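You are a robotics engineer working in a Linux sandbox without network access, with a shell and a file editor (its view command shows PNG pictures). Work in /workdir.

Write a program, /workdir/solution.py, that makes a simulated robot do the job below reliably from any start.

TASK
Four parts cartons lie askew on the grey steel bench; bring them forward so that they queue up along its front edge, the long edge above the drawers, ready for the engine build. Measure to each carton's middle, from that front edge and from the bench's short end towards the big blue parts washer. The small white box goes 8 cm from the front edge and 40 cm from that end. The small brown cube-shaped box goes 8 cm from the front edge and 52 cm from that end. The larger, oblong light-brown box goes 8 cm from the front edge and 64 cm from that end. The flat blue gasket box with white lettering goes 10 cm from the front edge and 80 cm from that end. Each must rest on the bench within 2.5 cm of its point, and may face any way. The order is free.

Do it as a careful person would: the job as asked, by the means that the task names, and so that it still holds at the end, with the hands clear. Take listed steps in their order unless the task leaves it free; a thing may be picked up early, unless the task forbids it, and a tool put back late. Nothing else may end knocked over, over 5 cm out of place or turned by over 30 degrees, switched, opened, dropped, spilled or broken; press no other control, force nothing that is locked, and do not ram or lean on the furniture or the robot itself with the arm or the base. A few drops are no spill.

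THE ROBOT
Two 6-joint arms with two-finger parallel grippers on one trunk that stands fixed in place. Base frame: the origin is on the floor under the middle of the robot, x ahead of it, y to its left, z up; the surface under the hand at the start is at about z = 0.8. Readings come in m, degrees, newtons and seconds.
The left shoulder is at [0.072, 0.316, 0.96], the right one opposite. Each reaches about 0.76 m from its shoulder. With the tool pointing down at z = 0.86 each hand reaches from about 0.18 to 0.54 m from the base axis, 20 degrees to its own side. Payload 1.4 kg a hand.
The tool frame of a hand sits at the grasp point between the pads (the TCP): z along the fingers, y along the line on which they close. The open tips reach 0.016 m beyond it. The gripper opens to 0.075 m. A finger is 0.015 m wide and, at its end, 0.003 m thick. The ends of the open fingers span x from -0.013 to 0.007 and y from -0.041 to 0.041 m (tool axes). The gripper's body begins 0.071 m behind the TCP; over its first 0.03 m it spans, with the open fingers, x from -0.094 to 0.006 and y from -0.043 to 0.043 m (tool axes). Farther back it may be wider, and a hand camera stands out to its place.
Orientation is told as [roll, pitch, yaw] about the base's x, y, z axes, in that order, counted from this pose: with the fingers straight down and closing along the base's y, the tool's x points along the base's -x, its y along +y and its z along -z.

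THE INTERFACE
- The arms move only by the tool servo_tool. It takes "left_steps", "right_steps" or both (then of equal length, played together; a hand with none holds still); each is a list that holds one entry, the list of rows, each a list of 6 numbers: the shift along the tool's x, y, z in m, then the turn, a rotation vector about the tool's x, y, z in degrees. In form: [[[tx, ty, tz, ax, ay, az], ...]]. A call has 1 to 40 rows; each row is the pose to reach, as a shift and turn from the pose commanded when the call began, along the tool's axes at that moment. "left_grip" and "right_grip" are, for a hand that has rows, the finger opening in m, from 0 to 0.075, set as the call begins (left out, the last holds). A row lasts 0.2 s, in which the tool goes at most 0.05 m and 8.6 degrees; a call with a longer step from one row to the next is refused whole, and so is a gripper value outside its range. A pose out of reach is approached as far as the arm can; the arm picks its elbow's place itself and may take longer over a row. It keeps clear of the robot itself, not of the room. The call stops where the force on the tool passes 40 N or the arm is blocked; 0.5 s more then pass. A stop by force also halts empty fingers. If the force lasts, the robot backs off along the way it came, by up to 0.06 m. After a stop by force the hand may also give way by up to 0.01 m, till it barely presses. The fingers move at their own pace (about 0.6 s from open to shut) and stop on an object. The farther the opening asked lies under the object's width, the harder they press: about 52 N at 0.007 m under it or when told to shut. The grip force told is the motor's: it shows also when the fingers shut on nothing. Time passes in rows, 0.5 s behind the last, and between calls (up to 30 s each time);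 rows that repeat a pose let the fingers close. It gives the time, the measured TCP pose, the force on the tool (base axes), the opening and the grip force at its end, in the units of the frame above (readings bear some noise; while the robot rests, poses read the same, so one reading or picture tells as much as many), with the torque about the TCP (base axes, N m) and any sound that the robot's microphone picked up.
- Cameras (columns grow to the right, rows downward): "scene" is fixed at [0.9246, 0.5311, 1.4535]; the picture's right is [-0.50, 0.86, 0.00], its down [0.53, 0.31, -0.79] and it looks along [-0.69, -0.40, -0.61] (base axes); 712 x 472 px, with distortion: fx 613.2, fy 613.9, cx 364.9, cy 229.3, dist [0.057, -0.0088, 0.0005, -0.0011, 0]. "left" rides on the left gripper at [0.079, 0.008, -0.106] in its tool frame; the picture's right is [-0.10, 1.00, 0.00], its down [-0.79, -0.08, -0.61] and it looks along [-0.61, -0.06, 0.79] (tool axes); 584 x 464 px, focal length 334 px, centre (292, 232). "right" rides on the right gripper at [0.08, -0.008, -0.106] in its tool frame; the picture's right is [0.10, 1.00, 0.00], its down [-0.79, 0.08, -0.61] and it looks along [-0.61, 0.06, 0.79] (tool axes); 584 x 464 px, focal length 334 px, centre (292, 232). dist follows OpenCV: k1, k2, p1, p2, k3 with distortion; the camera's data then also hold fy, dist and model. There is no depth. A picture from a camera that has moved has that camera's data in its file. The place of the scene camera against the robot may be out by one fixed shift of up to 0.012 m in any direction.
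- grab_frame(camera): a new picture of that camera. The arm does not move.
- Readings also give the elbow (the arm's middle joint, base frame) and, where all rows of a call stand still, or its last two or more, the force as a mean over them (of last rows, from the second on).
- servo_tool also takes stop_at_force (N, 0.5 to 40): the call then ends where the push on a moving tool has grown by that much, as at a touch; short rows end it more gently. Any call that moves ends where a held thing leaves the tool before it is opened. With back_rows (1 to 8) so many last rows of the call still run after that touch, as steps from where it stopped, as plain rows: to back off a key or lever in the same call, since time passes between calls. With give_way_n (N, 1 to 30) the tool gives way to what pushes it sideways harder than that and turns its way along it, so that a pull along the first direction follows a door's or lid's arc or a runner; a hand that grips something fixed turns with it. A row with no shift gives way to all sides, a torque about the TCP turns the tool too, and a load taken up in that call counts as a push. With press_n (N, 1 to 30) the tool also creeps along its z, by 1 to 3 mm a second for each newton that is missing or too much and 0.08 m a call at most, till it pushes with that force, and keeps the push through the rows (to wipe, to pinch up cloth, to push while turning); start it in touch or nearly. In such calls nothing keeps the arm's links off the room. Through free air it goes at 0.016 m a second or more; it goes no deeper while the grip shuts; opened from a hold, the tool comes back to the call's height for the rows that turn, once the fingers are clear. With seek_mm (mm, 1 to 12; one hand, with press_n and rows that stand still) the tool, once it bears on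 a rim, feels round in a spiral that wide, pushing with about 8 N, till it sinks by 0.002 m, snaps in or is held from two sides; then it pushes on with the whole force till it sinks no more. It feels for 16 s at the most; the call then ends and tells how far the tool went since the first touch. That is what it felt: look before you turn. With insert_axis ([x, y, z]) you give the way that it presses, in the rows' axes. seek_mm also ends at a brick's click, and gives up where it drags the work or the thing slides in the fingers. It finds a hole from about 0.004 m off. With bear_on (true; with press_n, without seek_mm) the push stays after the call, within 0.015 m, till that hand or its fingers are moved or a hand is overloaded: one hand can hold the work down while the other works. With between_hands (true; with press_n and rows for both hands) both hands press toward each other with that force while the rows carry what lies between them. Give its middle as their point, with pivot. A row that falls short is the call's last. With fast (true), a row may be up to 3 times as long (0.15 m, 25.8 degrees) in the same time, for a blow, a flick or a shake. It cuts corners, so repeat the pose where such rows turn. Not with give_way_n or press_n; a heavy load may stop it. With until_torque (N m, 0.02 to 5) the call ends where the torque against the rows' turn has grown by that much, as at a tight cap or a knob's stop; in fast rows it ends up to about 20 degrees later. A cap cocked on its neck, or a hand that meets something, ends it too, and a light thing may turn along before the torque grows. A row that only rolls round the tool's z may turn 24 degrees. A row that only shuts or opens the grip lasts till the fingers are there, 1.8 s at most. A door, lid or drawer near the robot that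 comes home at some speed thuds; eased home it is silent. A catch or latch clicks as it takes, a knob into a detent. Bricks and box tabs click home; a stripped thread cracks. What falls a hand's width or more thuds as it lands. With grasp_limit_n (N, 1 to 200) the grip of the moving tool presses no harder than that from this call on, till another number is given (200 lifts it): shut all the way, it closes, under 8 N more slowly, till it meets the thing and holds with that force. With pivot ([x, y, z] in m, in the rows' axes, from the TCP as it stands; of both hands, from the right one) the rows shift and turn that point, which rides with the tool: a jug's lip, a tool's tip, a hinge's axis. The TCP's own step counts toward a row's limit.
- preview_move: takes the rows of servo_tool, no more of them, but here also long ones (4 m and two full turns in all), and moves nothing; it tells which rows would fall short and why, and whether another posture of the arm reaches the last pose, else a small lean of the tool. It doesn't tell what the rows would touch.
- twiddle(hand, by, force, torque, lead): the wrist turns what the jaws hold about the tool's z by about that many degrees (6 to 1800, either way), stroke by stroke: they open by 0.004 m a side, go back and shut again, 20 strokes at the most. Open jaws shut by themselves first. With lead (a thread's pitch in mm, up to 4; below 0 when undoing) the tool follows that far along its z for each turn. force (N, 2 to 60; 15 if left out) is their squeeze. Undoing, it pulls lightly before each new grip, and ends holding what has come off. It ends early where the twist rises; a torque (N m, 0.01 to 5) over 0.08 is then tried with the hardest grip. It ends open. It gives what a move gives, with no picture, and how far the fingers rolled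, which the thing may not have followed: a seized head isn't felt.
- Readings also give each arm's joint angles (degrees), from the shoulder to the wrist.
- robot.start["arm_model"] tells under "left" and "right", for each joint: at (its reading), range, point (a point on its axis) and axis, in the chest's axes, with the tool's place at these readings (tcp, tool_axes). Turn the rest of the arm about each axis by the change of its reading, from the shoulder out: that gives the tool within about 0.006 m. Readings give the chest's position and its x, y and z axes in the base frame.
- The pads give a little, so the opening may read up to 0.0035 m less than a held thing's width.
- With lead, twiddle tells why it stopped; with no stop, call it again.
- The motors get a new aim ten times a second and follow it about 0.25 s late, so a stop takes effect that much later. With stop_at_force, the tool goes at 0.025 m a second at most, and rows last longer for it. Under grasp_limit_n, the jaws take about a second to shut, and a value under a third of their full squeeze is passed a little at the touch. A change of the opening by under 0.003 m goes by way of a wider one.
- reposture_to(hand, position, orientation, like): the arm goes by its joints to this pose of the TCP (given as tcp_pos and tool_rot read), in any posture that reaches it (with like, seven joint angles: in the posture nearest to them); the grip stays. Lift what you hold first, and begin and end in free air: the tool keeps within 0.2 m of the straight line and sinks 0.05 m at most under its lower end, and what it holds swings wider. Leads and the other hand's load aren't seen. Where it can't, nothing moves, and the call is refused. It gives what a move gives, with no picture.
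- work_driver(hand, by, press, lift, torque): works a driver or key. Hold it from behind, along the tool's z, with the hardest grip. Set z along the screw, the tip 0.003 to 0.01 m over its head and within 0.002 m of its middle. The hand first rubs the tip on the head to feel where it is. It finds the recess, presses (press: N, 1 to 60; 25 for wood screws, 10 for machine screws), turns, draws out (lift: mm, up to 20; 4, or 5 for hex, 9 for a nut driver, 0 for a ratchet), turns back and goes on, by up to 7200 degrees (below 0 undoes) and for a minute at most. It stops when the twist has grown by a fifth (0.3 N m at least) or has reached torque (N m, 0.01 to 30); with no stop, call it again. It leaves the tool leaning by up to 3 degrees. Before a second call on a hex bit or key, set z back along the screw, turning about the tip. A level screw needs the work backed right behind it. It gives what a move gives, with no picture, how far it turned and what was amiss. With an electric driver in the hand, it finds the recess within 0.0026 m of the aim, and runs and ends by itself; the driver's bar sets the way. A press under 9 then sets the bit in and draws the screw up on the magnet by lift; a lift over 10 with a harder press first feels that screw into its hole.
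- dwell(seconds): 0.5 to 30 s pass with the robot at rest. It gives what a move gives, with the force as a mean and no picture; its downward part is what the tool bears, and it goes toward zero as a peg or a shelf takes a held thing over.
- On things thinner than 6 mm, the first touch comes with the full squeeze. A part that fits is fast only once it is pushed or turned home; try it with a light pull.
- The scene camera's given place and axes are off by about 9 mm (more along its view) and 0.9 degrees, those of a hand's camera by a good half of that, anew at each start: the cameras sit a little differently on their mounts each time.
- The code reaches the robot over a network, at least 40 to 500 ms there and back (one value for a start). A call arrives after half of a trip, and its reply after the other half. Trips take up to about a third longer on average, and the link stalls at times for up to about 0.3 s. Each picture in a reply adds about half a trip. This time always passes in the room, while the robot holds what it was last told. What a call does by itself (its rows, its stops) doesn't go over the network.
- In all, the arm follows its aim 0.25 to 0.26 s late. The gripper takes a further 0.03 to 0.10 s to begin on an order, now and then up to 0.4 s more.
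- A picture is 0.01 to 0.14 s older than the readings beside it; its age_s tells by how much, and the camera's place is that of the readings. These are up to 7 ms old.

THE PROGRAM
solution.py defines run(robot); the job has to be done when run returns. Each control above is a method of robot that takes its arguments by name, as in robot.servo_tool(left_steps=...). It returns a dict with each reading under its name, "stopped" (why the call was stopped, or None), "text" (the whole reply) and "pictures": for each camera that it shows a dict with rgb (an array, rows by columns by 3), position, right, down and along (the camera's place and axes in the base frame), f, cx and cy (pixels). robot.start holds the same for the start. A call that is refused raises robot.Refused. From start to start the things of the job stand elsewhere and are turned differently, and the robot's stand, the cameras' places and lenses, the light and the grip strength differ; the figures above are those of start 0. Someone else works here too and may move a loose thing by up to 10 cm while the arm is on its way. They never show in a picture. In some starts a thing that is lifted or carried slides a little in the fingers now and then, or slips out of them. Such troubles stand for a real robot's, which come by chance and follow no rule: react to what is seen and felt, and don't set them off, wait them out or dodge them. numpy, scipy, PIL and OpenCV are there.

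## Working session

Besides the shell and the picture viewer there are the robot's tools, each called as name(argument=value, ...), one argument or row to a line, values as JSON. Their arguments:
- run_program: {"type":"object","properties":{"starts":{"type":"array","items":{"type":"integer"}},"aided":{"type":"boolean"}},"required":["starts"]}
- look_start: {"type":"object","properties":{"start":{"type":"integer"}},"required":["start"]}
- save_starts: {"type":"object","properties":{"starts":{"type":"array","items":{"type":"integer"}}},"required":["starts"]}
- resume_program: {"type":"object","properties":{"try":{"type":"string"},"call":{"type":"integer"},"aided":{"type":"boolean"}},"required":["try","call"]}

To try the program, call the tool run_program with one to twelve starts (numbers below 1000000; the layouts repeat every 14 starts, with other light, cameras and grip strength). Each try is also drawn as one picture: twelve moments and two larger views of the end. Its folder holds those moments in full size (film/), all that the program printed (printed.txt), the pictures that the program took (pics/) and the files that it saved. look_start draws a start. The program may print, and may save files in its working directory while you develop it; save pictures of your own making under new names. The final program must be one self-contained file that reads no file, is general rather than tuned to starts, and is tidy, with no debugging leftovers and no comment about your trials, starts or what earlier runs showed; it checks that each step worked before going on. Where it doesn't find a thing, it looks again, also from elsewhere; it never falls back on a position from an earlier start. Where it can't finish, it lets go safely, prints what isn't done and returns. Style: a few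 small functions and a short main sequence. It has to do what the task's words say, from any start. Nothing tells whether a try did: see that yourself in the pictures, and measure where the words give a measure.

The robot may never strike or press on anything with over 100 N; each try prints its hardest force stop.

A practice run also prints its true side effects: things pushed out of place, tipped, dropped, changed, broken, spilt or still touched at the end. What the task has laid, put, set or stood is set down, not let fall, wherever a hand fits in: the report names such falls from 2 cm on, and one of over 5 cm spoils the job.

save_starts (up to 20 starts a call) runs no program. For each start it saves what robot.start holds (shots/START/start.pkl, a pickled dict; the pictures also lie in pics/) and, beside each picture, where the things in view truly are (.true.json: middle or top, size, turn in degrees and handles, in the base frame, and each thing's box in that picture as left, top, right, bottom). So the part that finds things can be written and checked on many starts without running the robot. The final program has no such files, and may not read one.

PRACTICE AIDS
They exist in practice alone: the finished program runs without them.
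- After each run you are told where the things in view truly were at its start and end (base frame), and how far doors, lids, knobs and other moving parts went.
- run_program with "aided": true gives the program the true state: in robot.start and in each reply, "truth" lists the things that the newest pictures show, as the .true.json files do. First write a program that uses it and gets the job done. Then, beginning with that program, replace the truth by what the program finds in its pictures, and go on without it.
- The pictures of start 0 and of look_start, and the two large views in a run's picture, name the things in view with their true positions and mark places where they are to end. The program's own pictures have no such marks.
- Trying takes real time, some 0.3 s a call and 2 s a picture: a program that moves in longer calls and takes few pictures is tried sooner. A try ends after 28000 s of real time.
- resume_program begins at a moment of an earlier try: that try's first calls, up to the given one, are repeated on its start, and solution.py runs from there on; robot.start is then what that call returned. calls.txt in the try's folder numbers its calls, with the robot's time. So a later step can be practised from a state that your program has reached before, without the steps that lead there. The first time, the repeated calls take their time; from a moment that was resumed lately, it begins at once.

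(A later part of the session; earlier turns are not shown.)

```bash
cd /workdir && sed -n 420,761p core.py
```

```text
            for spots in (END_EDGE, FRONT_EDGE[:6], -FRONT_EDGE[:6]))
        score = end.sum(0) * (1 + before.max(0) - beyond.max(0))
        if score.max() < AGREED:
            raise Setback("the bench's end is not found")
        self.bench, self.rim = benches[score.argmax()], np.vstack([FRONT_EDGE, END_EDGE])


# ---------------------------------------------------------------- the arms

class Arm:
    """One arm. Its joints are soft, so it keeps the commanded pose (aim) apart from the measured one."""

    def __init__(self, robot, name):
        self.robot, self.name, self.side = robot, name, SIDE[name]
        self.read(robot.start)
        self.aim, self.aim_axes = self.tcp, self.axes

    def read(self, reply):
        self.tcp = np.array(reply[self.name + "_tcp_pos"])
        self.axes = Rotation.from_euler("xyz", reply[self.name + "_tool_rot"], degrees=True).as_matrix() @ DOWN
        self.opening = reply[self.name + "_grip_width"]

    def move(self, aim, axes=None, step=0.03, rest=1, grip=None, press=False, **options):
        """Goes straight to a commanded pose, by at most step a row, and rests there for some rows.

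        With press, the hand bears lightly on what is under it all the way."""
        axes = self.aim_axes if axes is None else axes
        shift = self.aim_axes.T @ (aim - self.aim)
        twist = Rotation.from_matrix(self.aim_axes.T @ axes).as_rotvec(degrees=True)
        count = min(int(max(length(shift) / step, length(twist) / 6)) + 1, 40 - rest)
        parts = np.minimum(np.arange(1, count + rest + 1) / count, 1)
        options[self.name + "_steps"] = [np.outer(parts, np.r_[shift, twist]).tolist()]
        if grip is not None:
            options[self.name + "_grip"] = grip
        if press:
            options.update(press_n=4, insert_axis=(-UP @ self.aim_axes).tolist())
        reply = self.robot.servo_tool(**options)
        self.read(reply)
        self.aim, self.aim_axes = (self.tcp, self.axes) if reply["stopped"] else (aim, axes)
        if reply["stopped"]:
            raise Setback(reply["stopped"])

    def descend(self, target):
        """Brings the measured TCP down to a target in short moves; tells whether nothing was in the way."""
        for _ in range(10):
            if self.tcp[2] < target[2] + 0.004:
                return length(target - self.tcp) < 0.015
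            if self.tcp[2] > self.aim[2] + 0.02:  # more than the joints' friction accounts for
                break
            self.move(self.aim + shortened(target - self.tcp, 0.022), step=0.008)
        return False

    def follow(self, spots, check, press=False):
        """Takes the measured TCP through these spots at its present height, and calls check after each stretch."""
        for spot in spots:
            for _ in range(int(length(spot - self.tcp[:2]) / STRETCH) + 4):
                if length(spot - self.tcp[:2]) < 0.004:
                    break
                self.move(self.aim + np.r_[shortened(spot - self.tcp[:2], STRETCH), 0], step=0.012, press=press)
                check()
                if length((self.aim - self.tcp)[:2]) > 0.07:
                    raise Setback("something is in the way")

    def park(self):
        """Rises clear of the cartons and goes to the robot's side, out of the scene camera's way."""
        if self.tcp[2] < CLEAR:
            self.move(np.r_[self.tcp[:2], self.aim[2]], self.axes)  # a strained arm would drag a carton along
            self.move(self.aim + UP * (CLEAR + 0.015 - self.tcp[2]), step=0.015, rest=0)
        self.aim, self.aim_axes = self.tcp, self.axes
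        self.move(np.array([0.14, 0.5 * self.side, 1.0]), pointing(0.8 * self.side, 0), grip=OPEN)
        self.aim, self.aim_axes = self.tcp, self.axes

    def view(self):
        view = View(self.robot.grab_frame(camera=self.name)["pictures"][self.name])
        view.mount_on(self.tcp, self.axes)
        return view

    def slack(self, tcp, axes):
        """How far a pose lies within the arm's reach, in m; 4 mm count as a degree at a joint's limit."""
        wrist = tcp - axes @ WRIST - [0.06, 0.3 * self.side, 0.96]
        local = turn(-np.arctan2(wrist[1], wrist[0])) @ axes
        pitch = np.arctan2(-local[2, 2], local[0, 2])
        out, rise = length(wrist[:2]) - 0.02 - LINK * np.cos(pitch), wrist[2] + LINK * np.sin(pitch)
        span, upper, fore = np.hypot(out, rise), 0.264, 0.252
        droop = np.arccos(np.clip((span**2 + fore**2 - upper**2) / (2 * fore * span), -1, 1)) - np.arctan2(rise, out)
        bend, roll = np.degrees(pitch - droop) - 13.8, np.degrees(np.arctan2(local[1, 0], local[1, 1]))
        return min(upper + fore - span, span - 0.12, 0.004 * (88 - abs(bend)), 0.004 * (118 - abs(roll)))


# ---------------------------------------------------------------- looking

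def scene_view(robot, world):
    view = View(robot.grab_frame(camera="scene")["pictures"]["scene"])
    if world.scene_error is not None:
        view.correct(world.scene_error, np.full(6, FIXED))
    return view


def sweep(robot, arms, world, scene, aside):
    """Looks over the bench with the hands' cameras; gives the pictures that agree with the scene camera's."""
    views, x = [], max(0.21, world.bench[0] - 0.08)
    for arm, places in zip(arms, ((0.52, 0.41, 0.16), (-0.12, -0.34))):
        try:
            for y in np.add(places, aside):
                arm.move(np.array([x, y, 1.04]), pointing(0.6 * (y - 0.3 * arm.side), 0.25), rest=3)
                views.append(arm.view())
        finally:
            arm.park()
    again = scene_view(robot, world)
    again.error = scene.error
    for carton in world.found():
        if world.shown(again, carton) < 0.6 * world.shown(scene, carton) - 0.05:
            raise Setback(f"the {carton.name} has been moved")
    views = [view for view in views if world.register(view) > AGREED]
    world.find_doubtful(views)
    return views


def survey(robot, arms, world, aside):
    """Finds the bench's corner, and sets the scene camera right against the hands' cameras."""
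    scene, end_fixed = scene_view(robot, world), FREE_BENCH * [1, 0.01, 1, 1]
    world.find_anew(scene)
    world.find_front(scene)
    world.adjust([scene], end_fixed, FREE_CARTON)
    views = [scene] + sweep(robot, arms, world, scene, aside)
    world.adjust(views, end_fixed, FREE_CARTON)
    world.find_end(views)
    world.adjust(views, FREE_BENCH, FREE_CARTON)
    for edge in (FRONT_EDGE, END_EDGE):
        if sum(view.mean_support(*on_bench(edge, world.bench), 1, doubt=3) > AGREED for view in views) < 2:
            raise Setback("the pictures disagree about the bench's edges")
    world.scene_error = scene.error


def look(robot, arms, world, aside):
    """Finds all cartons anew, with the hands' cameras too where the scene camera leaves a doubt."""
    scene = scene_view(robot, world)
    world.find_anew(scene)
    views = [scene] + (sweep(robot, arms, world, scene, aside) if world.doubtful() else [])
    world.adjust(views, np.full(4, FIXED), FREE_CARTON)
    for carton in world.cartons:
        if carton.pose is None:
            raise Setback(f"the {carton.name} is not found")


def insist(looking, robot, arms, world):
    """Looks up to three times, each time from other places; tells whether it worked."""
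    for aside in (0, 0.06, -0.06):
        try:
            looking(robot, arms, world, aside)
            return True
        except Setback as trouble:
            print("While looking:", trouble)
    return False


def close_look(robot, arm, world, carton):
    """Checks that no carton has been moved; gives the shift and the turn by which the hand is off its readings."""
    views = close, _ = arm.view(), scene_view(robot, world)
    world.register(close)
    world.adjust([close], np.full(4, FIXED), FREE_CARTON / 10)
    if world.shown(close, carton) < SEEN or length(close.error[:3]) > 0.025:
        raise Setback("it is not where it was seen")
    for other in world.found(carton):
        if all(world.shown(view, other) < SEEN for view in views):
            pose, score = max((world.search(view, other) for view in views), key=lambda find: find[1])
            if score > SURE and 0.02 < length(pose[:2] - other.pose[:2]) < 0.15:
                raise Setback(f"the {other.name} has been moved")
    return close.error[:3], Rotation.from_rotvec(close.error[3:]).as_matrix()


# ---------------------------------------------------------------- planning

def block(low, high, unit=CORNERS):
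    return (np.add(low, high) + unit * np.subtract(high, low)) / 2


def hand_shape(opening):
    """Points on the fingers, the gripper's body and its camera, in tool axes."""
    tip = block((-0.013, 0, 0.014), (0.007, 0.004, TIP))
    root = block((-0.06, -0.012, -0.071), (0.007, 0.016, -0.06))
    body = block((-0.094, -0.055, -0.11), (0.006, 0.055, -0.071), EDGES)
    camera = block((0.06, -0.025, -0.125), (0.1, 0.025, -0.087))
    finger = np.vstack(np.linspace(tip, root, 6)) + [0, opening / 2, 0]
    return np.vstack([finger, finger * [1, -1, 1], body, camera])


def crowding(world, carton, points, route):
    """By how much the points, shifted along the route, come nearer to other cartons than they should."""
    legs = zip([np.zeros(2), *route], route)
    shifts = np.vstack([np.linspace(a, b, int(length(b - a) / 0.015) + 2) for a, b in legs])
    points, gap = points + np.pad(shifts, ((0, 0), (0, 1)))[:, None], np.ones(len(shifts))
    for other in world.found(carton):
        middle = np.r_[other.pose[:2], world.bench[3] + other.size[2] / 2]
        beyond = np.abs((points - middle) @ turn(other.pose[2])) - np.divide(other.size, 2)
        gap = np.minimum(gap, (length(beyond.clip(0)) + beyond.max(-1).clip(None, 0)).min(1))
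    lack = (MARGIN - gap).clip(0)
    return lack.max() + lack.sum() / 10


def best_route(world, carton):
    """The carton's way to its point, straight or with one bend, and that way's cost."""
    whole = world.goal(carton) - carton.pose[:2]
    outline = on_carton(np.vstack([CORNERS, EDGES]), carton.size, carton.pose, world.bench[3] + 0.01)[0]
    bends = lattice(np.linspace(whole[0], max(0, whole[0] + 0.1), 5), whole[1] / 2 + np.linspace(-0.18, 0.18, 13))
    routes = [np.array([whole])] + [np.array([bend, whole]) for bend in bends]
    costs = [100 * crowding(world, carton, outline, route) + 0.2 * len(route)
             + 5 * (length(route[0]) + length(whole - route[0]) - length(whole)) for route in routes]
    return routes[np.argmin(costs)], min(costs)


def holds(carton):
    """Ways to take a carton: the hand's yaw and opening, the fingertips' height, and a cost."""
    width, height = min(carton.size[:2]), carton.size[2]
    if not carton.fits_hand:
        return [(yaw, 0.55 * width, height, 0) for yaw in np.radians(range(-90, 91, 15))]
    return [(carton.pose[2] + k * np.pi / 2 + askew, OPEN, max(0.008, height - 0.035),
             40 * (carton.size[1 - k % 2] - width) + 3 * abs(askew)) for k in range(4) for askew in (0, -0.25, 0.25)]


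def plans_for(arms, world, carton):
    """All ways in which an arm can bring the carton to its point."""
    route, route_cost = best_route(world, carton)
    foot, leans = carton.pose * FLAT, np.radians(range(0, 50, 5))
    for arm, (yaw, opening, height, hold_cost), lean in itertools.product(arms, holds(carton), leans):
        axes = pointing(yaw, lean)
        hold = UP * (world.bench[3] + height) - TIP * axes[:, 2] * (UP if carton.fits_hand else 1)
        high, low = (hold - axes[:, 2] * (h - height) / np.cos(lean) for h in (HOVER, carton.size[2] + 0.023))
        slack = min(arm.slack(foot + tcp, axes) for tcp in [high, hold] + [hold + np.r_[s, 0] for s in route])
        shape = hand_shape(opening) @ axes.T + foot + hold
        if slack > 0.004 and shape[:, 2].min() > world.bench[3] - 0.003:
            risk = 100 * crowding(world, carton, shape, route) + 40 * max(0, 0.03 - slack)
            risk += 0 if carton.fits_hand else 30 * max(0, lean - STEEP)**2
            strain = lean + 0.3 * (1 - np.cos(yaw)) + abs(world.goal(carton)[1] - 0.3 * arm.side)
            tried = carton.moves + sum(2 * np.cos(yaw - failed)**2 for failed in carton.failed[1:])
            cost = route_cost + hold_cost + risk + strain + tried
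            yield Plan(cost, carton, arm, yaw, axes, opening, high, low, hold, route)


def next_plan(arms, world):
    """The easiest move of a carton that is not yet at its point, or None."""
    astray = [c for c in world.found() if world.off_by(c) > min(AIM + 0.002 * c.moves, ALLOWED - 0.007)]
    return min((plan for c in astray for plan in plans_for(arms, world, c)), key=lambda plan: plan.cost, default=None)


# ---------------------------------------------------------------- moving a carton

def carry(arm, route):
    """Grips the carton between the fingers, carries it just clear of the bench and sets it down."""
    def check():
        if arm.opening < 0.045:
            raise Setback("it is not in the fingers")

    start = arm.tcp
    try:
        arm.move(arm.aim, rest=0, grip=0.0, grasp_limit_n=20)
        check()
        arm.move(np.r_[arm.aim[:2], start[2] + 0.023], step=0.008)
        check()
        arm.follow(start[:2] + route, check)
    finally:
        with suppress(Setback):
            check()
            arm.move(np.r_[arm.aim[:2], start[2] - 0.012], step=0.006)
        arm.move(arm.aim, rest=2, grip=OPEN)


def slide(arm, route):
    """Presses lightly on the carton's lid and draws it over the bench."""
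    def check():
        if arm.tcp[2] < start[2] - 0.015:
            raise Setback("the fingers have left its lid")

    start, axes = arm.tcp, arm.aim_axes
    arm.move(arm.aim, rest=6, press=True)
    check()
    excess = min(np.arctan2(length(axes[:2, 2]), -axes[2, 2]) - STEEP, 0.22)
    if excess > 0:  # turning at the wrist takes up the strain without more lean
        upright = axes @ Rotation.from_euler("y", excess).as_matrix()
        arm.move(arm.aim + (upright - axes) @ (WRIST + [0, 0, LINK]) * FLAT, upright, step=0.008, press=True)
    lag = shortened(np.diff(route, axis=0, prepend=0)[-1], 0.005)  # the lid trails the pads
    arm.follow(start[:2] + route + lag, check, press=True)


def bring(robot, world, plan):
    """Comes down on the carton, with two close looks on the way, and moves it along its route."""
    arm, carton = plan.arm, plan.carton
    foot, axes = carton.pose * FLAT, plan.axes
    arm.move(foot + plan.high + UP * 0.025, axes, rest=0)
    for hover in (plan.high, plan.low):
        arm.move(foot + hover, axes, step=0.01, rest=3)
        shift, twist = close_look(robot, arm, world, carton)
        foot, axes = carton.pose * FLAT - shift, twist.T @ plan.axes
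    arm.move(arm.aim + (foot + plan.low - arm.tcp) * FLAT, axes, step=0.01, rest=2, grip=plan.opening)
    if not arm.descend(foot + plan.hold) and carton.fits_hand:
        raise Setback("the fingers do not get down beside it")
    (carry if carton.fits_hand else slide)(arm, plan.route)


# ---------------------------------------------------------------- the job

def queue_up(robot, arms, world):
    """Looks, moves a carton and looks again, till all are at their points."""
    insist(look, robot, arms, world)
    for _ in range(MAX_MOVES):
        plan = next_plan(arms, world)
        if plan is None:
            return
        plan.carton.moves += 1
        try:
            bring(robot, world, plan)
            plan.carton.failed.clear()
        except Setback as trouble:
            plan.carton.failed.append(plan.yaw)
            print(f"While moving the {plan.carton.name}: {trouble}")
        plan.arm.park()
        insist(look, robot, arms, world)


def report(world):
    for carton in world.cartons:
        if carton.pose is None or world.scene_error is None:
            print(f"Not done: the {carton.name} or its point is not found")
        else:
            off = world.off_by(carton)
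            verdict = "Done" if off < ALLOWED else "Not done"
            print(f"{verdict}: the {carton.name} was last seen {100 * off:.1f} cm from its point")


def run(robot):
    arms, world = [Arm(robot, name) for name in SIDE], World()
    try:
        for arm in arms:
            arm.park()
        if insist(survey, robot, arms, world):
            queue_up(robot, arms, world)
    except (Setback, robot.Refused) as trouble:
        print("Stopped:", trouble)
        for arm in arms:
            with suppress(Setback, robot.Refused):
                arm.park()
    report(world)
```

```bash
cd /workdir && cp core.py core_v5.py && cp core.py solution.py && awk 'length>120' solution.py; python -c "import solution; print('ok')"; cat audit.py | head -60; cat brief.sh
```

```text
ok
from rp import *
import re
for d in sys.argv[1:]:
    r=Replay(d); L=r.log; out=[]; last={t['name']:t for t in L[0][2]['truth']}
    det=open(d+'/detail.txt').read().split('\n')
    F=0; notes=set(); touched=False; zmin=2
    for i,(kind,k,x) in enumerate(L):
        if kind=='servo_tool':
            h='left' if 'left_steps' in k else 'right'
            F=max(F,np.linalg.norm(x[h+'_contact_force'])) if x[h+'_tcp_pos'][2]<.9 else F
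            if k.get('press_n') or k.get('grasp_limit_n'): touched=True
            if x['stopped']: notes.add(f"{i}:STOP {x['stopped'][:60]}")
            for w in ('out of reach','thud','sound','clear of'):
                if w in x['text']: notes.add(f'{i}:{w}')
        if kind=='grab_frame':
            mv=[]
            for t in x['truth']:
                if t['name'] in last and t['name'] in N.values():
                    dd=np.linalg.norm(np.subtract(t['centre'],last[t['name']]['centre']))
                    if dd>.0025: mv.append((t['name'][:7],round(dd*1000)))
                    if t.get('tilt',0)>1: notes.add(f"{i}:tilt {t['name']} {t['tilt']}")
                last[t['name']]=t
            if mv and (not touched or len(mv)>1): out.append((i,'T' if touched else 'free',mv))
            touched=False
    # grip widths while carrying
    g=[float(m.group(1)) for l in det for m in [re.search(r' g (0\.\d+)',l)] if m and ' P ' not in l]
    sw=re.findall(r'sweeps (\d+)','\n'.join(det))[-1]
    print(d[5:],'plans',sum(l.startswith('PLAN') for l in det),'setb',sum('SETBACK' in l for l in det),'sweeps',sw,'F %.0f'%F,out,sorted(notes))
grep -v '^    ' $1/detail.txt | grep -v 'reg\|end\|SETBACK' | awk '/^PLAN/{printf "%s ::", $0; next} /hand/{printf " %s", $2; next} /^LOOK/{print " ->", $2,$3,$4,$5; next} {print}' | sed 's/PLAN //; s/ box//; s/cost //; s/route //; s/\[[-0-9,]*\]\///g' | cut -c1-190
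```

run_program(
  starts=[52117],
)

```text
start 52117: the program ran to its end; ended at 288 s after 116 calls; force stops 0; side effects: none; picture: runs/021_start52117/film.png
truly, at the start (base frame, m): dowel box middle [0.574, 0.346, 0.812], turned -174.0 degrees; assembly bench top [0.71, -0.01, 0.8], turned -90.0 degrees; seal box middle [0.584, 0.227, 0.834], turned -25.0 degrees; bearing box middle [0.562, 0.071, 0.827], turned -70.0 degrees; gasket box middle [0.477, -0.275, 0.815], turned -110.0 degrees
truly, at the end (base frame, m): dowel box middle [0.433, 0.246, 0.812], turned -174.0 degrees; assembly bench top [0.71, -0.01, 0.8], turned -90.0 degrees; seal box middle [0.437, 0.125, 0.834], turned -25.0 degrees; bearing box middle [0.438, 0.008, 0.827], turned -62.0 degrees; gasket box middle [0.451, -0.15, 0.815], turned -110.0 degrees
truly, parts that move: torque setting grip turns from 0 (shut) to 300 (open) degrees: 200 at the start, 200 to 200 on the way, 200 at the end; fastener drawer slides from 0 (shut) to 360 (open) mm: 0 at the start, 0 to 0 on the way, 0 at the end; gasket drawer slides from 0 (shut) to 360 (open) mm: 0 at the start, 0 to 0 on the way, 0 at the end; number 2 connecting rod turns from -28 (shut) to 28 (open) degrees: 28 at the start, 28 to 28 on the way, 28 at the end; number 1 connecting rod turns from -28 (shut) to 28 (open) degrees: 28 at the start, 28 to 28 on the way, 28 at the end
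Done: the blue gasket box was last seen 0.2 cm from its point
Done: the light-brown box was last seen 0.6 cm from its point
Done: the brown cube was last seen 0.6 cm from its point
Done: the white box was last seen 0.2 cm from its point
```

run_program(
  starts=[14000,28001,42002,56003,70004,84005,98006,112007,126008,140009,154010,168011],
)

```text
start 14000: the program ran to its end; ended at 263 s after 132 calls; force stops 0; side effects: none; picture: runs/022_start14000/film.png
truly, at the start (base frame, m): dowel box middle [0.459, 0.385, 0.812], turned 130.0 degrees; seal box middle [0.49, 0.274, 0.834], turned 130.0 degrees; bearing box middle [0.484, 0.097, 0.827], turned -70.0 degrees; gasket box middle [0.39, -0.182, 0.815], turned -110.0 degrees; torque wrench middle [0.553, -0.337, 0.818], turned 89.0 degrees; breaker bar middle [0.625, -0.266, 0.818], turned 90.0 degrees; socket middle [0.55, -0.49, 0.845], turned 89.0 degrees; torque setting grip middle [0.557, -0.099, 0.815], turned to 200.0 degrees (shut 0.0, open 300.0); socket middle [0.625, -0.49, 0.844], turned 90.0 degrees; socket middle [0.695, -0.22, 0.82], turned -90.0 degrees; socket middle [0.695, -0.17, 0.82], turned -90.0 degrees; new valve lifter middle [0.685, -0.05, 0.824], turned -90.0 degrees; sponge middle [0.57, 0.61, 0.816]; gasket drawer middle [0.441, 0.375, 0.682], slid to 0.0 (shut 0.0, open 0.36)
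truly, at the end (base frame, m): dowel box middle [0.337, 0.348, 0.812], turned 132.0 degrees; assembly bench top [0.61, 0.09, 0.8], turned -90.0 degrees; seal box middle [0.332, 0.23, 0.834], turned 130.0 degrees; bearing box middle [0.332, 0.109, 0.827], turned -47.0 degrees; gasket box middle [0.348, -0.047, 0.815], turned -109.0 degrees; socket middle [0.55, -0.49, 0.845], turned 89.0 degrees
truly, parts that move: torque setting grip turns from 0 (shut) to 300 (open) degrees: 200 at the start, 200 to 200 on the way, 200 at the end; gasket drawer slides from 0 (shut) to 360 (open) mm: 0 at the start, 0 to 0 on the way, 0 at the end; fastener drawer slides from 0 (shut) to 360 (open) mm: 0 at the start, 0 to 0 on the way, 0 at the end; number 2 connecting rod turns from -28 (shut) to 28 (open) degrees: 28 at the start, 28 to 28 on the way, 28 at the end; number 1 connecting rod turns from -28 (shut) to 28 (open) degrees: 28 at the start, 28 to 28 on the way, 28 at the end
While moving the white box: it is not where it was seen
Done: the blue gasket box was last seen 0.3 cm from its point
Done: the light-brown box was last seen 0.2 cm from its point
Done: the brown cube was last seen 0.0 cm from its point
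Done: the white box was last seen 0.5 cm from its point

start 28001: the program ran to its end; ended at 224 s after 114 calls; force stops 0; side effects: none; picture: runs/022_start28001/film.png
truly, at the start (base frame, m): dowel box middle [0.511, 0.245, 0.812], turned 91.0 degrees; assembly bench top [0.66, -0.01, 0.8], turned -90.0 degrees; seal box middle [0.503, 0.151, 0.834], turned -2.0 degrees; bearing box middle [0.522, -0.056, 0.827], turned -70.0 degrees; gasket box middle [0.436, -0.373, 0.815], turned -110.0 degrees; torque setting grip middle [0.607, -0.199, 0.815], turned to 200.0 degrees (shut 0.0, open 300.0); sponge middle [0.62, 0.51, 0.816]
truly, at the end (base frame, m): dowel box middle [0.384, 0.251, 0.812], turned 92.0 degrees; assembly bench top [0.66, -0.01, 0.8], turned -90.0 degrees; seal box middle [0.387, 0.131, 0.834], turned -2.0 degrees; bearing box middle [0.392, 0.003, 0.827], turned -79.0 degrees; gasket box middle [0.401, -0.152, 0.815], turned -109.0 degrees
truly, parts that move: torque setting grip turns from 0 (shut) to 300 (open) degrees: 200 at the start, 200 to 200 on the way, 200 at the end; fastener drawer slides from 0 (shut) to 360 (open) mm: 0 at the start, 0 to 0 on the way, 0 at the end; gasket drawer slides from 0 (shut) to 360 (open) mm: 0 at the start, 0 to 0 on the way, 0 at the end; number 2 connecting rod turns from -28 (shut) to 28 (open) degrees: 28 at the start, 28 to 28 on the way, 28 at the end
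Done: the blue gasket box was last seen 0.1 cm from its point
Done: the light-brown box was last seen 1.2 cm from its point
Done: the brown cube was last seen 0.6 cm from its point
Done: the white box was last seen 0.4 cm from its point

start 42002: the program ran to its end; ended at 468 s after 219 calls; force stops 0; side effects: none; picture: runs/022_start42002/film.png
truly, at the start (base frame, m): dowel box middle [0.534, 0.444, 0.812], turned -129.0 degrees; assembly bench top [0.66, 0.04, 0.8], turned -90.0 degrees; seal box middle [0.515, 0.218, 0.834], turned 133.0 degrees; bearing box middle [0.505, 0.088, 0.827], turned -70.0 degrees; gasket box middle [0.415, -0.381, 0.815], turned -110.0 degrees; paste brush middle [0.62, 0.262, 0.805], turned -85.0 degrees; torque setting grip middle [0.607, -0.149, 0.815], turned to 200.0 degrees (shut 0.0, open 300.0); gasket drawer middle [0.491, 0.325, 0.682], slid to 0.0 (shut 0.0, open 0.36); fastener drawer middle [0.491, -0.245, 0.682], slid to 0.0 (shut 0.0, open 0.36)
truly, at the end (base frame, m): dowel box middle [0.385, 0.302, 0.812], turned -130.0 degrees; assembly bench top [0.66, 0.04, 0.8], turned -90.0 degrees; seal box middle [0.384, 0.18, 0.834], turned 133.0 degrees; bearing box middle [0.39, 0.063, 0.827], turned -57.0 degrees; gasket box middle [0.4, -0.108, 0.815], turned -110.0 degrees
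truly, parts that move: torque setting grip turns from 0 (shut) to 300 (open) degrees: 200 at the start, 200 to 200 on the way, 200 at the end; gasket drawer slides from 0 (shut) to 360 (open) mm: 0 at the start, 0 to 0 on the way, 0 at the end; fastener drawer slides from 0 (shut) to 360 (open) mm: 0 at the start, 0 to 0 on the way, 0 at the end; number 2 connecting rod turns from -28 (shut) to 28 (open) degrees: 28 at the start, 28 to 28 on the way, 28 at the end; number 1 connecting rod turns from -28 (shut) to 28 (open) degrees: 28 at the start, 28 to 28 on the way, 28 at the end
While moving the blue gasket box: it is not where it was seen
Done: the blue gasket box was last seen 0.8 cm from its point
Done: the light-brown box was last seen 1.0 cm from its point
Done: the brown cube was last seen 0.4 cm from its point
Done: the white box was last seen 0.6 cm from its point

start 56003: the program ran to its end; ended at 262 s after 131 calls; force stops 0; side effects: none; picture: runs/022_start56003/film.png
truly, at the start (base frame, m): dowel box middle [0.539, 0.431, 0.812], turned -161.0 degrees; assembly bench top [0.66, 0.09, 0.8], turned -90.0 degrees; seal box middle [0.533, 0.338, 0.834], turned 8.0 degrees; bearing box middle [0.544, 0.158, 0.827], turned -70.0 degrees; gasket box middle [0.438, -0.161, 0.815], turned -110.0 degrees; torque wrench middle [0.603, -0.337, 0.818], turned 89.0 degrees; fastener drawer middle [0.491, -0.195, 0.682], slid to 0.0 (shut 0.0, open 0.36); socket middle [0.6, -0.49, 0.845], turned 89.0 degrees; breaker bar middle [0.675, -0.266, 0.818], turned 90.0 degrees; torque setting grip middle [0.607, -0.099, 0.815], turned to 200.0 degrees (shut 0.0, open 300.0); socket middle [0.675, -0.49, 0.844], turned 90.0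 degrees; socket middle [0.745, -0.22, 0.82], turned -90.0 degrees; socket middle [0.745, -0.17, 0.82], turned -90.0 degrees; new valve lifter middle [0.735, -0.05, 0.824], turned -90.0 degrees
truly, at the end (base frame, m): dowel box middle [0.383, 0.35, 0.812], turned -161.0 degrees; assembly bench top [0.66, 0.09, 0.8], turned -90.0 degrees; seal box middle [0.382, 0.229, 0.834], turned 9.0 degrees; bearing box middle [0.383, 0.11, 0.827], turned -52.0 degrees; gasket box middle [0.401, -0.053, 0.815], turned -110.0 degrees
truly, parts that move: fastener drawer slides from 0 (shut) to 360 (open) mm: 0 at the start, 0 to 0 on the way, 0 at the end; torque setting grip turns from 0 (shut) to 300 (open) degrees: 200 at the start, 200 to 200 on the way, 200 at the end; gasket drawer slides from 0 (shut) to 360 (open) mm: 0 at the start, 0 to 0 on the way, 0 at the end; number 1 connecting rod turns from -28 (shut) to 28 (open) degrees: 28 at the start, 28 to 28 on the way, 28 at the end; number 2 connecting rod turns from -28 (shut) to 28 (open) degrees: 28 at the start, 28 to 28 on the way, 28 at the end
While moving the blue gasket box: it is not where it was seen
Done: the blue gasket box was last seen 0.2 cm from its point
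Done: the light-brown box was last seen 0.2 cm from its point
Done: the brown cube was last seen 0.0 cm from its point
Done: the white box was last seen 0.2 cm from its point

start 70004: the program ran to its end; ended at 249 s after 118 calls; force stops 0; side effects: none; picture: runs/022_start70004/film.png
truly, at the start (base frame, m): dowel box middle [0.515, 0.325, 0.812], turned 133.0 degrees; assembly bench top [0.66, -0.01, 0.8], turned -90.0 degrees; seal box middle [0.505, 0.107, 0.834], turned 83.0 degrees; bearing box middle [0.529, -0.024, 0.827], turned -70.0 degrees; gasket box middle [0.428, -0.361, 0.815], turned -110.0 degrees; torque setting grip middle [0.607, -0.199, 0.815], turned to 200.0 degrees (shut 0.0, open 300.0); sponge middle [0.62, 0.51, 0.816]
truly, at the end (base frame, m): dowel box middle [0.384, 0.248, 0.812], turned 133.0 degrees; assembly bench top [0.66, -0.01, 0.8], turned -90.0 degrees; seal box middle [0.384, 0.131, 0.834], turned 83.0 degrees; bearing box middle [0.382, 0.013, 0.827], turned -72.0 degrees; gasket box middle [0.399, -0.143, 0.815], turned -110.0 degrees
truly, parts that move: torque setting grip turns from 0 (shut) to 300 (open) degrees: 200 at the start, 200 to 200 on the way, 200 at the end; fastener drawer slides from 0 (shut) to 360 (open) mm: 0 at the start, 0 to 0 on the way, 0 at the end; tester reset button slides from 0 (shut) to 4 (open) mm: -0 at the start, -0 to -0 on the way, -0 at the end; gasket drawer slides from 0 (shut) to 360 (open) mm: 0 at the start, 0 to 0 on the way, 0 at the end; number 2 connecting rod turns from -28 (shut) to 28 (open) degrees: 28 at the start, 28 to 28 on the way, 28 at the end; number 1 connecting rod turns from -28 (shut) to 28 (open) degrees: 28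 at the start, 28 to 28 on the way, 28 at the end
Done: the blue gasket box was last seen 0.6 cm from its point
Done: the light-brown box was last seen 0.1 cm from its point
Done: the brown cube was last seen 0.2 cm from its point
Done: the white box was last seen 0.4 cm from its point

start 84005: the program ran to its end; ended at 201 s after 97 calls; force stops 0; side effects: none; picture: runs/022_start84005/film.png
truly, at the start (base frame, m): dowel box middle [0.454, 0.261, 0.812], turned 46.0 degrees; assembly bench top [0.61, -0.01, 0.8], turned -90.0 degrees; seal box middle [0.477, 0.16, 0.834], turned 74.0 degrees; bearing box middle [0.455, 0.063, 0.827], turned -70.0 degrees; gasket box middle [0.372, -0.393, 0.815], turned -110.0 degrees; torque setting grip middle [0.557, -0.199, 0.815], turned to 200.0 degrees (shut 0.0, open 300.0); sponge middle [0.57, 0.51, 0.816]; gasket drawer middle [0.441, 0.275, 0.682], slid to 0.0 (shut 0.0, open 0.36); fastener drawer middle [0.441, -0.295, 0.682], slid to 0.0 (shut 0.0, open 0.36); paste brush middle [0.57, 0.212, 0.805], turned -85.0 degrees
truly, at the end (base frame, m): dowel box middle [0.334, 0.249, 0.812], turned 47.0 degrees; assembly bench top [0.61, -0.01, 0.8], turned -90.0 degrees; seal box middle [0.336, 0.131, 0.834], turned 75.0 degrees; bearing box middle [0.341, 0.013, 0.827], turned -57.0 degrees; gasket box middle [0.352, -0.143, 0.815], turned -110.0 degrees; socket middle [0.55, -0.59, 0.845], turned 89.0 degrees
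truly, parts that move: torque setting grip turns from 0 (shut) to 300 (open) degrees: 200 at the start, 200 to 200 on the way, 200 at the end; gasket drawer slides from 0 (shut) to 360 (open) mm: 0 at the start, 0 to 0 on the way, 0 at the end; fastener drawer slides from 0 (shut) to 360 (open) mm: 0 at the start, 0 to 0 on the way, 0 at the end; tester reset button slides from 0 (shut) to 4 (open) mm: -0 at the start, -0 to -0 on the way, -0 at the end; number 2 connecting rod turns from -28 (shut) to 28 (open) degrees: 28 at the start, 28 to 28 on the way, 28 at the end; number 1 connecting rod turns from -28 (shut) to 28 (open) degrees: 28 at the start, 28 to 28 on the way, 28 at the end
Done: the blue gasket box was last seen 0.6 cm from its point
Done: the light-brown box was last seen 1.0 cm from its point
Done: the brown cube was last seen 0.4 cm from its point
Done: the white box was last seen 0.3 cm from its point

start 98006: the program ran to its end; ended at 234 s after 114 calls; force stops 0; side effects: none; picture: runs/022_start98006/film.png
truly, at the start (base frame, m): dowel box middle [0.567, 0.269, 0.812], turned 163.0 degrees; assembly bench top [0.71, -0.01, 0.8], turned -90.0 degrees; seal box middle [0.548, 0.175, 0.834], turned 44.0 degrees; bearing box middle [0.537, -0.048, 0.827], turned -70.0 degrees; gasket box middle [0.481, -0.362, 0.815], turned -110.0 degrees
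truly, at the end (base frame, m): dowel box middle [0.433, 0.249, 0.812], turned 163.0 degrees; assembly bench top [0.71, -0.01, 0.8], turned -90.0 degrees; seal box middle [0.44, 0.131, 0.834], turned 44.0 degrees; bearing box middle [0.442, 0.003, 0.827], turned -84.0 degrees; gasket box middle [0.453, -0.155, 0.815], turned -109.0 degrees
truly, parts that move: gasket drawer slides from 0 (shut) to 360 (open) mm: 0 at the start, 0 to 0 on the way, 0 at the end; torque setting grip turns from 0 (shut) to 300 (open) degrees: 200 at the start, 200 to 200 on the way, 200 at the end; number 2 connecting rod turns from -28 (shut) to 28 (open) degrees: 28 at the start, 28 to 28 on the way, 28 at the end; fastener drawer slides from 0 (shut) to 360 (open) mm: 0 at the start, 0 to 0 on the way, 0 at the end; tester reset button slides from 0 (shut) to 4 (open) mm: -0 at the start, -0 to -0 on the way, -0 at the end
Done: the blue gasket box was last seen 0.6 cm from its point
Done: the light-brown box was last seen 1.3 cm from its point
Done: the brown cube was last seen 0.8 cm from its point
Done: the white box was last seen 0.1 cm from its point

start 112007: the program ran to its end; ended at 404 s after 163 calls; force stops 0; side effects: none; picture: runs/022_start112007/film.png
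truly, at the start (base frame, m): dowel box middle [0.486, 0.502, 0.812], turned 134.0 degrees; assembly bench top [0.61, 0.09, 0.8], turned -90.0 degrees; seal box middle [0.481, 0.255, 0.834], turned 127.0 degrees; bearing box middle [0.45, 0.151, 0.827], turned -70.0 degrees; gasket box middle [0.372, -0.167, 0.815], turned -110.0 degrees; torque wrench middle [0.553, -0.337, 0.818], turned 89.0 degrees; fastener drawer middle [0.441, -0.195, 0.682], slid to 0.0 (shut 0.0, open 0.36); breaker bar middle [0.625, -0.266, 0.818], turned 90.0 degrees; socket middle [0.55, -0.49, 0.845], turned 89.0 degrees; torque setting grip middle [0.557, -0.099, 0.815], turned to 200.0 degrees (shut 0.0, open 300.0); socket middle [0.625, -0.49, 0.844], turned 90.0 degrees; socket middle [0.695, -0.22, 0.82], turned -90.0 degrees; socket middle [0.695, -0.17, 0.82], turned -90.0 degrees; new valve lifter middle [0.685, -0.05, 0.824], turned -90.0 degrees; tester reset button middle [0.815, -0.345, 0.845], slid to -0.0 (shut 0.0, open 0.004); sponge middle [0.57, 0.61, 0.816]
truly, at the end (base frame, m): dowel box middle [0.333, 0.356, 0.812], turned 138.0 degrees; assembly bench top [0.61, 0.09, 0.8], turned -90.0 degrees; seal box middle [0.337, 0.233, 0.834], turned 127.0 degrees; bearing box middle [0.332, 0.108, 0.827], turned -57.0 degrees; gasket box middle [0.352, -0.047, 0.815], turned -110.0 degrees; socket middle [0.55, -0.49, 0.845], turned 89.0 degrees
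truly, parts that move: fastener drawer slides from 0 (shut) to 360 (open) mm: 0 at the start, 0 to 0 on the way, 0 at the end; torque setting grip turns from 0 (shut) to 300 (open) degrees: 200 at the start, 200 to 200 on the way, 200 at the end; tester reset button slides from 0 (shut) to 4 (open) mm: -0 at the start, -0 to -0 on the way, -0 at the end; gasket drawer slides from 0 (shut) to 360 (open) mm: 0 at the start, 0 to 0 on the way, 0 at the end; number 2 connecting rod turns from -28 (shut) to 28 (open) degrees: 28 at the start, 28 to 28 on the way, 28 at the end; number 1 connecting rod turns from -28 (shut) to 28 (open) degrees: 28 at the start, 28 to 28 on the way, 28 at the end
While moving the white box: it is not where it was seen
Done: the blue gasket box was last seen 0.2 cm from its point
Done: the light-brown box was last seen 0.2 cm from its point
Done: the brown cube was last seen 0.7 cm from its point
Done: the white box was last seen 0.7 cm from its point

start 126008: the program ran to its end; ended at 269 s after 128 calls; force stops 0; side effects: none; picture: runs/022_start126008/film.png
truly, at the start (base frame, m): dowel box middle [0.526, 0.366, 0.812], turned 82.0 degrees; assembly bench top [0.66, 0.04, 0.8], turned -90.0 degrees; seal box middle [0.506, 0.24, 0.834], turned -21.0 degrees; bearing box middle [0.514, 0.139, 0.827], turned -70.0 degrees; gasket box middle [0.418, -0.263, 0.815], turned -110.0 degrees; torque setting grip middle [0.607, -0.149, 0.815], turned to 200.0 degrees (shut 0.0, open 300.0); fastener drawer middle [0.491, -0.245, 0.682], slid to 0.0 (shut 0.0, open 0.36); sponge middle [0.62, 0.56, 0.816]
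truly, at the end (base frame, m): dowel box middle [0.385, 0.299, 0.812], turned 79.0 degrees; assembly bench top [0.66, 0.04, 0.8], turned -90.0 degrees; seal box middle [0.383, 0.181, 0.834], turned -21.0 degrees; bearing box middle [0.39, 0.061, 0.827], turned -79.0 degrees; gasket box middle [0.402, -0.099, 0.815], turned -110.0 degrees
truly, parts that move: torque setting grip turns from 0 (shut) to 300 (open) degrees: 200 at the start, 200 to 200 on the way, 200 at the end; fastener drawer slides from 0 (shut) to 360 (open) mm: 0 at the start, 0 to 0 on the way, 0 at the end; gasket drawer slides from 0 (shut) to 360 (open) mm: 0 at the start, 0 to 0 on the way, 0 at the end; number 2 connecting rod turns from -28 (shut) to 28 (open) degrees: 28 at the start, 28 to 28 on the way, 28 at the end; number 1 connecting rod turns from -28 (shut) to 28 (open) degrees: 28 at the start, 28 to 28 on the way, 28 at the end
While moving the white box: it is not where it was seen
Done: the blue gasket box was last seen 0.2 cm from its point
Done: the light-brown box was last seen 0.8 cm from its point
Done: the brown cube was last seen 0.3 cm from its point
Done: the white box was last seen 0.4 cm from its point

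start 140009: the program ran to its end; ended at 269 s after 132 calls; force stops 0; side effects: none; picture: runs/022_start140009/film.png
truly, at the start (base frame, m): dowel box middle [0.574, 0.346, 0.812], turned -174.0 degrees; assembly bench top [0.71, -0.01, 0.8], turned -90.0 degrees; seal box middle [0.584, 0.227, 0.834], turned -25.0 degrees; bearing box middle [0.562, 0.071, 0.827], turned -70.0 degrees; gasket box middle [0.477, -0.275, 0.815], turned -110.0 degrees
truly, at the end (base frame, m): dowel box middle [0.431, 0.247, 0.812], turned -174.0 degrees; assembly bench top [0.71, -0.01, 0.8], turned -90.0 degrees; seal box middle [0.435, 0.13, 0.834], turned -25.0 degrees; bearing box middle [0.439, 0.013, 0.827], turned -68.0 degrees; gasket box middle [0.452, -0.146, 0.815], turned -109.0 degrees
truly, parts that move: torque setting grip turns from 0 (shut) to 300 (open) degrees: 200 at the start, 200 to 200 on the way, 200 at the end; fastener drawer slides from 0 (shut) to 360 (open) mm: 0 at the start, 0 to 0 on the way, 0 at the end; gasket drawer slides from 0 (shut) to 360 (open) mm: 0 at the start, 0 to 0 on the way, 0 at the end; number 2 connecting rod turns from -28 (shut) to 28 (open) degrees: 28 at the start, 28 to 28 on the way, 28 at the end; number 1 connecting rod turns from -28 (shut) to 28 (open) degrees: 28 at the start, 28 to 28 on the way, 28 at the end
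Done: the blue gasket box was last seen 0.3 cm from its point
Done: the light-brown box was last seen 0.8 cm from its point
Done: the brown cube was last seen 0.5 cm from its point
Done: the white box was last seen 0.3 cm from its point

start 154010: the program ran to its end; ended at 254 s after 128 calls; force stops 0; side effects: none; picture: runs/022_start154010/film.png
truly, at the start (base frame, m): dowel box middle [0.538, 0.417, 0.812], turned -118.0 degrees; assembly bench top [0.66, 0.04, 0.8], turned -90.0 degrees; seal box middle [0.505, 0.205, 0.834], turned 133.0 degrees; bearing box middle [0.535, 0.099, 0.827], turned -70.0 degrees; gasket box middle [0.421, -0.334, 0.815], turned -110.0 degrees; torque setting grip middle [0.607, -0.149, 0.815], turned to 200.0 degrees (shut 0.0, open 300.0); fastener drawer middle [0.491, -0.245, 0.682], slid to 0.0 (shut 0.0, open 0.36); sponge middle [0.62, 0.56, 0.816]
truly, at the end (base frame, m): dowel box middle [0.384, 0.299, 0.812], turned -118.0 degrees; assembly bench top [0.66, 0.04, 0.8], turned -90.0 degrees; seal box middle [0.381, 0.185, 0.834], turned 132.0 degrees; bearing box middle [0.385, 0.065, 0.827], turned -78.0 degrees; gasket box middle [0.405, -0.099, 0.815], turned -110.0 degrees
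truly, parts that move: torque setting grip turns from 0 (shut) to 300 (open) degrees: 200 at the start, 200 to 200 on the way, 200 at the end; fastener drawer slides from 0 (shut) to 360 (open) mm: 0 at the start, 0 to 0 on the way, 0 at the end; tester reset button slides from 0 (shut) to 4 (open) mm: -0 at the start, -0 to -0 on the way, -0 at the end; gasket drawer slides from 0 (shut) to 360 (open) mm: 0 at the start, 0 to 0 on the way, 0 at the end; number 2 connecting rod turns from -28 (shut) to 28 (open) degrees: 28 at the start, 28 to 28 on the way, 28 at the end; number 1 connecting rod turns from -28 (shut) to 28 (open) degrees: 28 at the start, 28 to 28 on the way, 28 at the end
While moving the light-brown box: it is not where it was seen
Done: the blue gasket box was last seen 0.4 cm from its point
Done: the light-brown box was last seen 0.6 cm from its point
Done: the brown cube was last seen 0.4 cm from its point
Done: the white box was last seen 0.3 cm from its point

start 168011: the program ran to its end; ended at 366 s after 183 calls; force stops 0; side effects: none; picture: runs/022_start168011/film.png
truly, at the start (base frame, m): dowel box middle [0.513, 0.419, 0.812], turned -107.0 degrees; assembly bench top [0.66, 0.04, 0.8], turned -90.0 degrees; seal box middle [0.537, 0.233, 0.834], turned -107.0 degrees; bearing box middle [0.532, 0.108, 0.827], turned -70.0 degrees; gasket box middle [0.435, -0.359, 0.815], turned -110.0 degrees; torque setting grip middle [0.607, -0.149, 0.815], turned to 200.0 degrees (shut 0.0, open 300.0); fastener drawer middle [0.491, -0.245, 0.682], slid to 0.0 (shut 0.0, open 0.36); sponge middle [0.62, 0.56, 0.816]
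truly, at the end (base frame, m): dowel box middle [0.384, 0.3, 0.812], turned -107.0 degrees; assembly bench top [0.66, 0.04, 0.8], turned -90.0 degrees; seal box middle [0.384, 0.18, 0.834], turned -106.0 degrees; bearing box middle [0.383, 0.06, 0.827], turned -62.0 degrees; gasket box middle [0.399, -0.092, 0.815], turned -109.0 degrees
truly, parts that move: torque setting grip turns from 0 (shut) to 300 (open) degrees: 200 at the start, 200 to 200 on the way, 200 at the end; fastener drawer slides from 0 (shut) to 360 (open) mm: 0 at the start, 0 to 0 on the way, 0 at the end; gasket drawer slides from 0 (shut) to 360 (open) mm: 0 at the start, 0 to 0 on the way, 0 at the end; number 2 connecting rod turns from -28 (shut) to 28 (open) degrees: 28 at the start, 28 to 28 on the way, 28 at the end; number 1 connecting rod turns from -28 (shut) to 28 (open) degrees: 28 at the start, 28 to 28 on the way, 28 at the end
While moving the brown cube: it is not where it was seen
Done: the blue gasket box was last seen 0.6 cm from its point
Done: the light-brown box was last seen 0.3 cm from its point
Done: the brown cube was last seen 0.3 cm from its point
Done: the white box was last seen 0.2 cm from its point
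```

```bash
cd /workdir && cat > err22.py <<'E'
import numpy as np
D={14000:((.61,.09),[(.337,.348),(.332,.23),(.332,.109),(.348,-.047)]),
28001:((.66,-.01),[(.384,.251),(.387,.131),(.392,.003),(.401,-.152)]),
42002:((.66,.04),[(.385,.302),(.384,.18),(.39,.063),(.4,-.108)]),
56003:((.66,.09),[(.383,.35),(.382,.229),(.383,.11),(.401,-.053)]),
70004:((.66,-.01),[(.384,.248),(.384,.131),(.382,.013),(.399,-.143)]),
84005:((.61,-.01),[(.334,.249),(.336,.131),(.341,.013),(.352,-.143)]),
98006:((.71,-.01),[(.433,.249),(.44,.131),(.442,.003),(.453,-.155)]),
112007:((.61,.09),[(.333,.356),(.337,.233),(.332,.108),(.352,-.047)]),
126008:((.66,.04),[(.385,.299),(.383,.181),(.39,.061),(.402,-.099)]),
140009:((.71,-.01),[(.431,.247),(.435,.13),(.439,.013),(.452,-.146)]),
154010:((.66,.04),[(.384,.299),(.381,.185),(.385,.065),(.405,-.099)]),
168011:((.66,.04),[(.384,.3),(.384,.18),(.383,.06),(.399,-.092)])}
S=[(.08,.4),(.08,.52),(.08,.64),(.1,.8)]
for k,(t,p) in D.items():
    print(k,[round(100*np.hypot(q[0]-(t[0]-.36+s[0]),q[1]-(t[1]+.66-s[1])),1) for q,s in zip(p,S)])
E
python err22.py; ls runs/022_start42002; head -c 1500 runs/022_start42002/calls.txt
```

```text
14000 [np.float64(0.7), np.float64(0.2), np.float64(0.2), np.float64(0.4)]
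28001 [np.float64(0.4), np.float64(0.7), np.float64(1.4), np.float64(0.2)]
42002 [np.float64(0.5), np.float64(0.4), np.float64(1.0), np.float64(0.8)]
56003 [np.float64(0.3), np.float64(0.2), np.float64(0.3), np.float64(0.3)]
70004 [np.float64(0.4), np.float64(0.4), np.float64(0.4), np.float64(0.7)]
84005 [np.float64(0.4), np.float64(0.6), np.float64(1.1), np.float64(0.7)]
98006 [np.float64(0.3), np.float64(1.0), np.float64(1.4), np.float64(0.6)]
112007 [np.float64(0.7), np.float64(0.8), np.float64(0.3), np.float64(0.4)]
126008 [np.float64(0.5), np.float64(0.3), np.float64(1.0), np.float64(0.2)]
140009 [np.float64(0.3), np.float64(0.5), np.float64(0.9), np.float64(0.4)]
154010 [np.float64(0.4), np.float64(0.5), np.float64(0.7), np.float64(0.5)]
168011 [np.float64(0.4), np.float64(0.4), np.float64(0.3), np.float64(0.8)]
calls.txt
film
film.png
pics
printed.txt
solution.py
1 3.3 s servo_tool
2 7.1 s servo_tool
3 7.2 s grab_frame
4 17.1 s servo_tool
5 17.2 s grab_frame
6 19.5 s servo_tool
7 19.6 s grab_frame
8 22.9 s servo_tool
9 23.0 s grab_frame
10 26.6 s servo_tool
11 30.6 s servo_tool
12 30.7 s grab_frame
13 33.9 s servo_tool
14 34.0 s grab_frame
15 36.8 s servo_tool
16 36.9 s grab_frame
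17 47.2 s grab_frame
18 54.7 s servo_tool
19 54.9 s grab_frame
20 57.2 s servo_tool
21 57.3 s grab_frame
22 60.6 s servo_tool
23 60.7 s grab_frame
24 64.3 s servo_tool
25 68.1 s servo_tool
26 68.2 s grab_frame
27 71.4 s servo_tool
28 71.5 s grab_frame
29 74.2 s servo_tool
30 74.3 s grab_frame
31 86.6 s servo_tool
32 88.5 s servo_tool
33 88.6 s grab_frame
34 89.0 s grab_frame
35 92.1 s servo_tool
36 92.2 s grab_frame
37 92.6 s grab_frame
38 94.5 s servo_tool
39 96.1 s servo_tool
40 99.1 s servo_tool
41 99.2 s grab_frame
42 107.5 s servo_tool
43 107.6 s grab_frame
44 109.9 s servo_tool
45 110.0 s grab_frame
46 113.4 s servo_tool
47 113.5 s grab_frame
48 117.0 s servo_tool
49 120.8 s servo_tool
50 120.9 s grab_frame
51 124.0 s servo_tool
52 124.2 s grab_frame
53 126.9 s servo_tool
54 127.0 s grab_frame
55 139.8 s servo_tool
56 141.7 s servo_tool
57 141.8 s grab_frame
58 142.1 s grab_frame
59 144.3 s servo_tool
60 144.4 s grab_frame
61 144.8 s grab_frame
62 146.8 s servo_tool
63 148.2 s servo_tool
64 149.7 s servo_tool
65 151.1 s servo_tool
66 153.1 s servo_tool
67 154.7 s servo_tool
68 156.6 s servo_tool
69 158.4 s servo_tool
70 159.6 s servo_tool
71 161.6 s se
```

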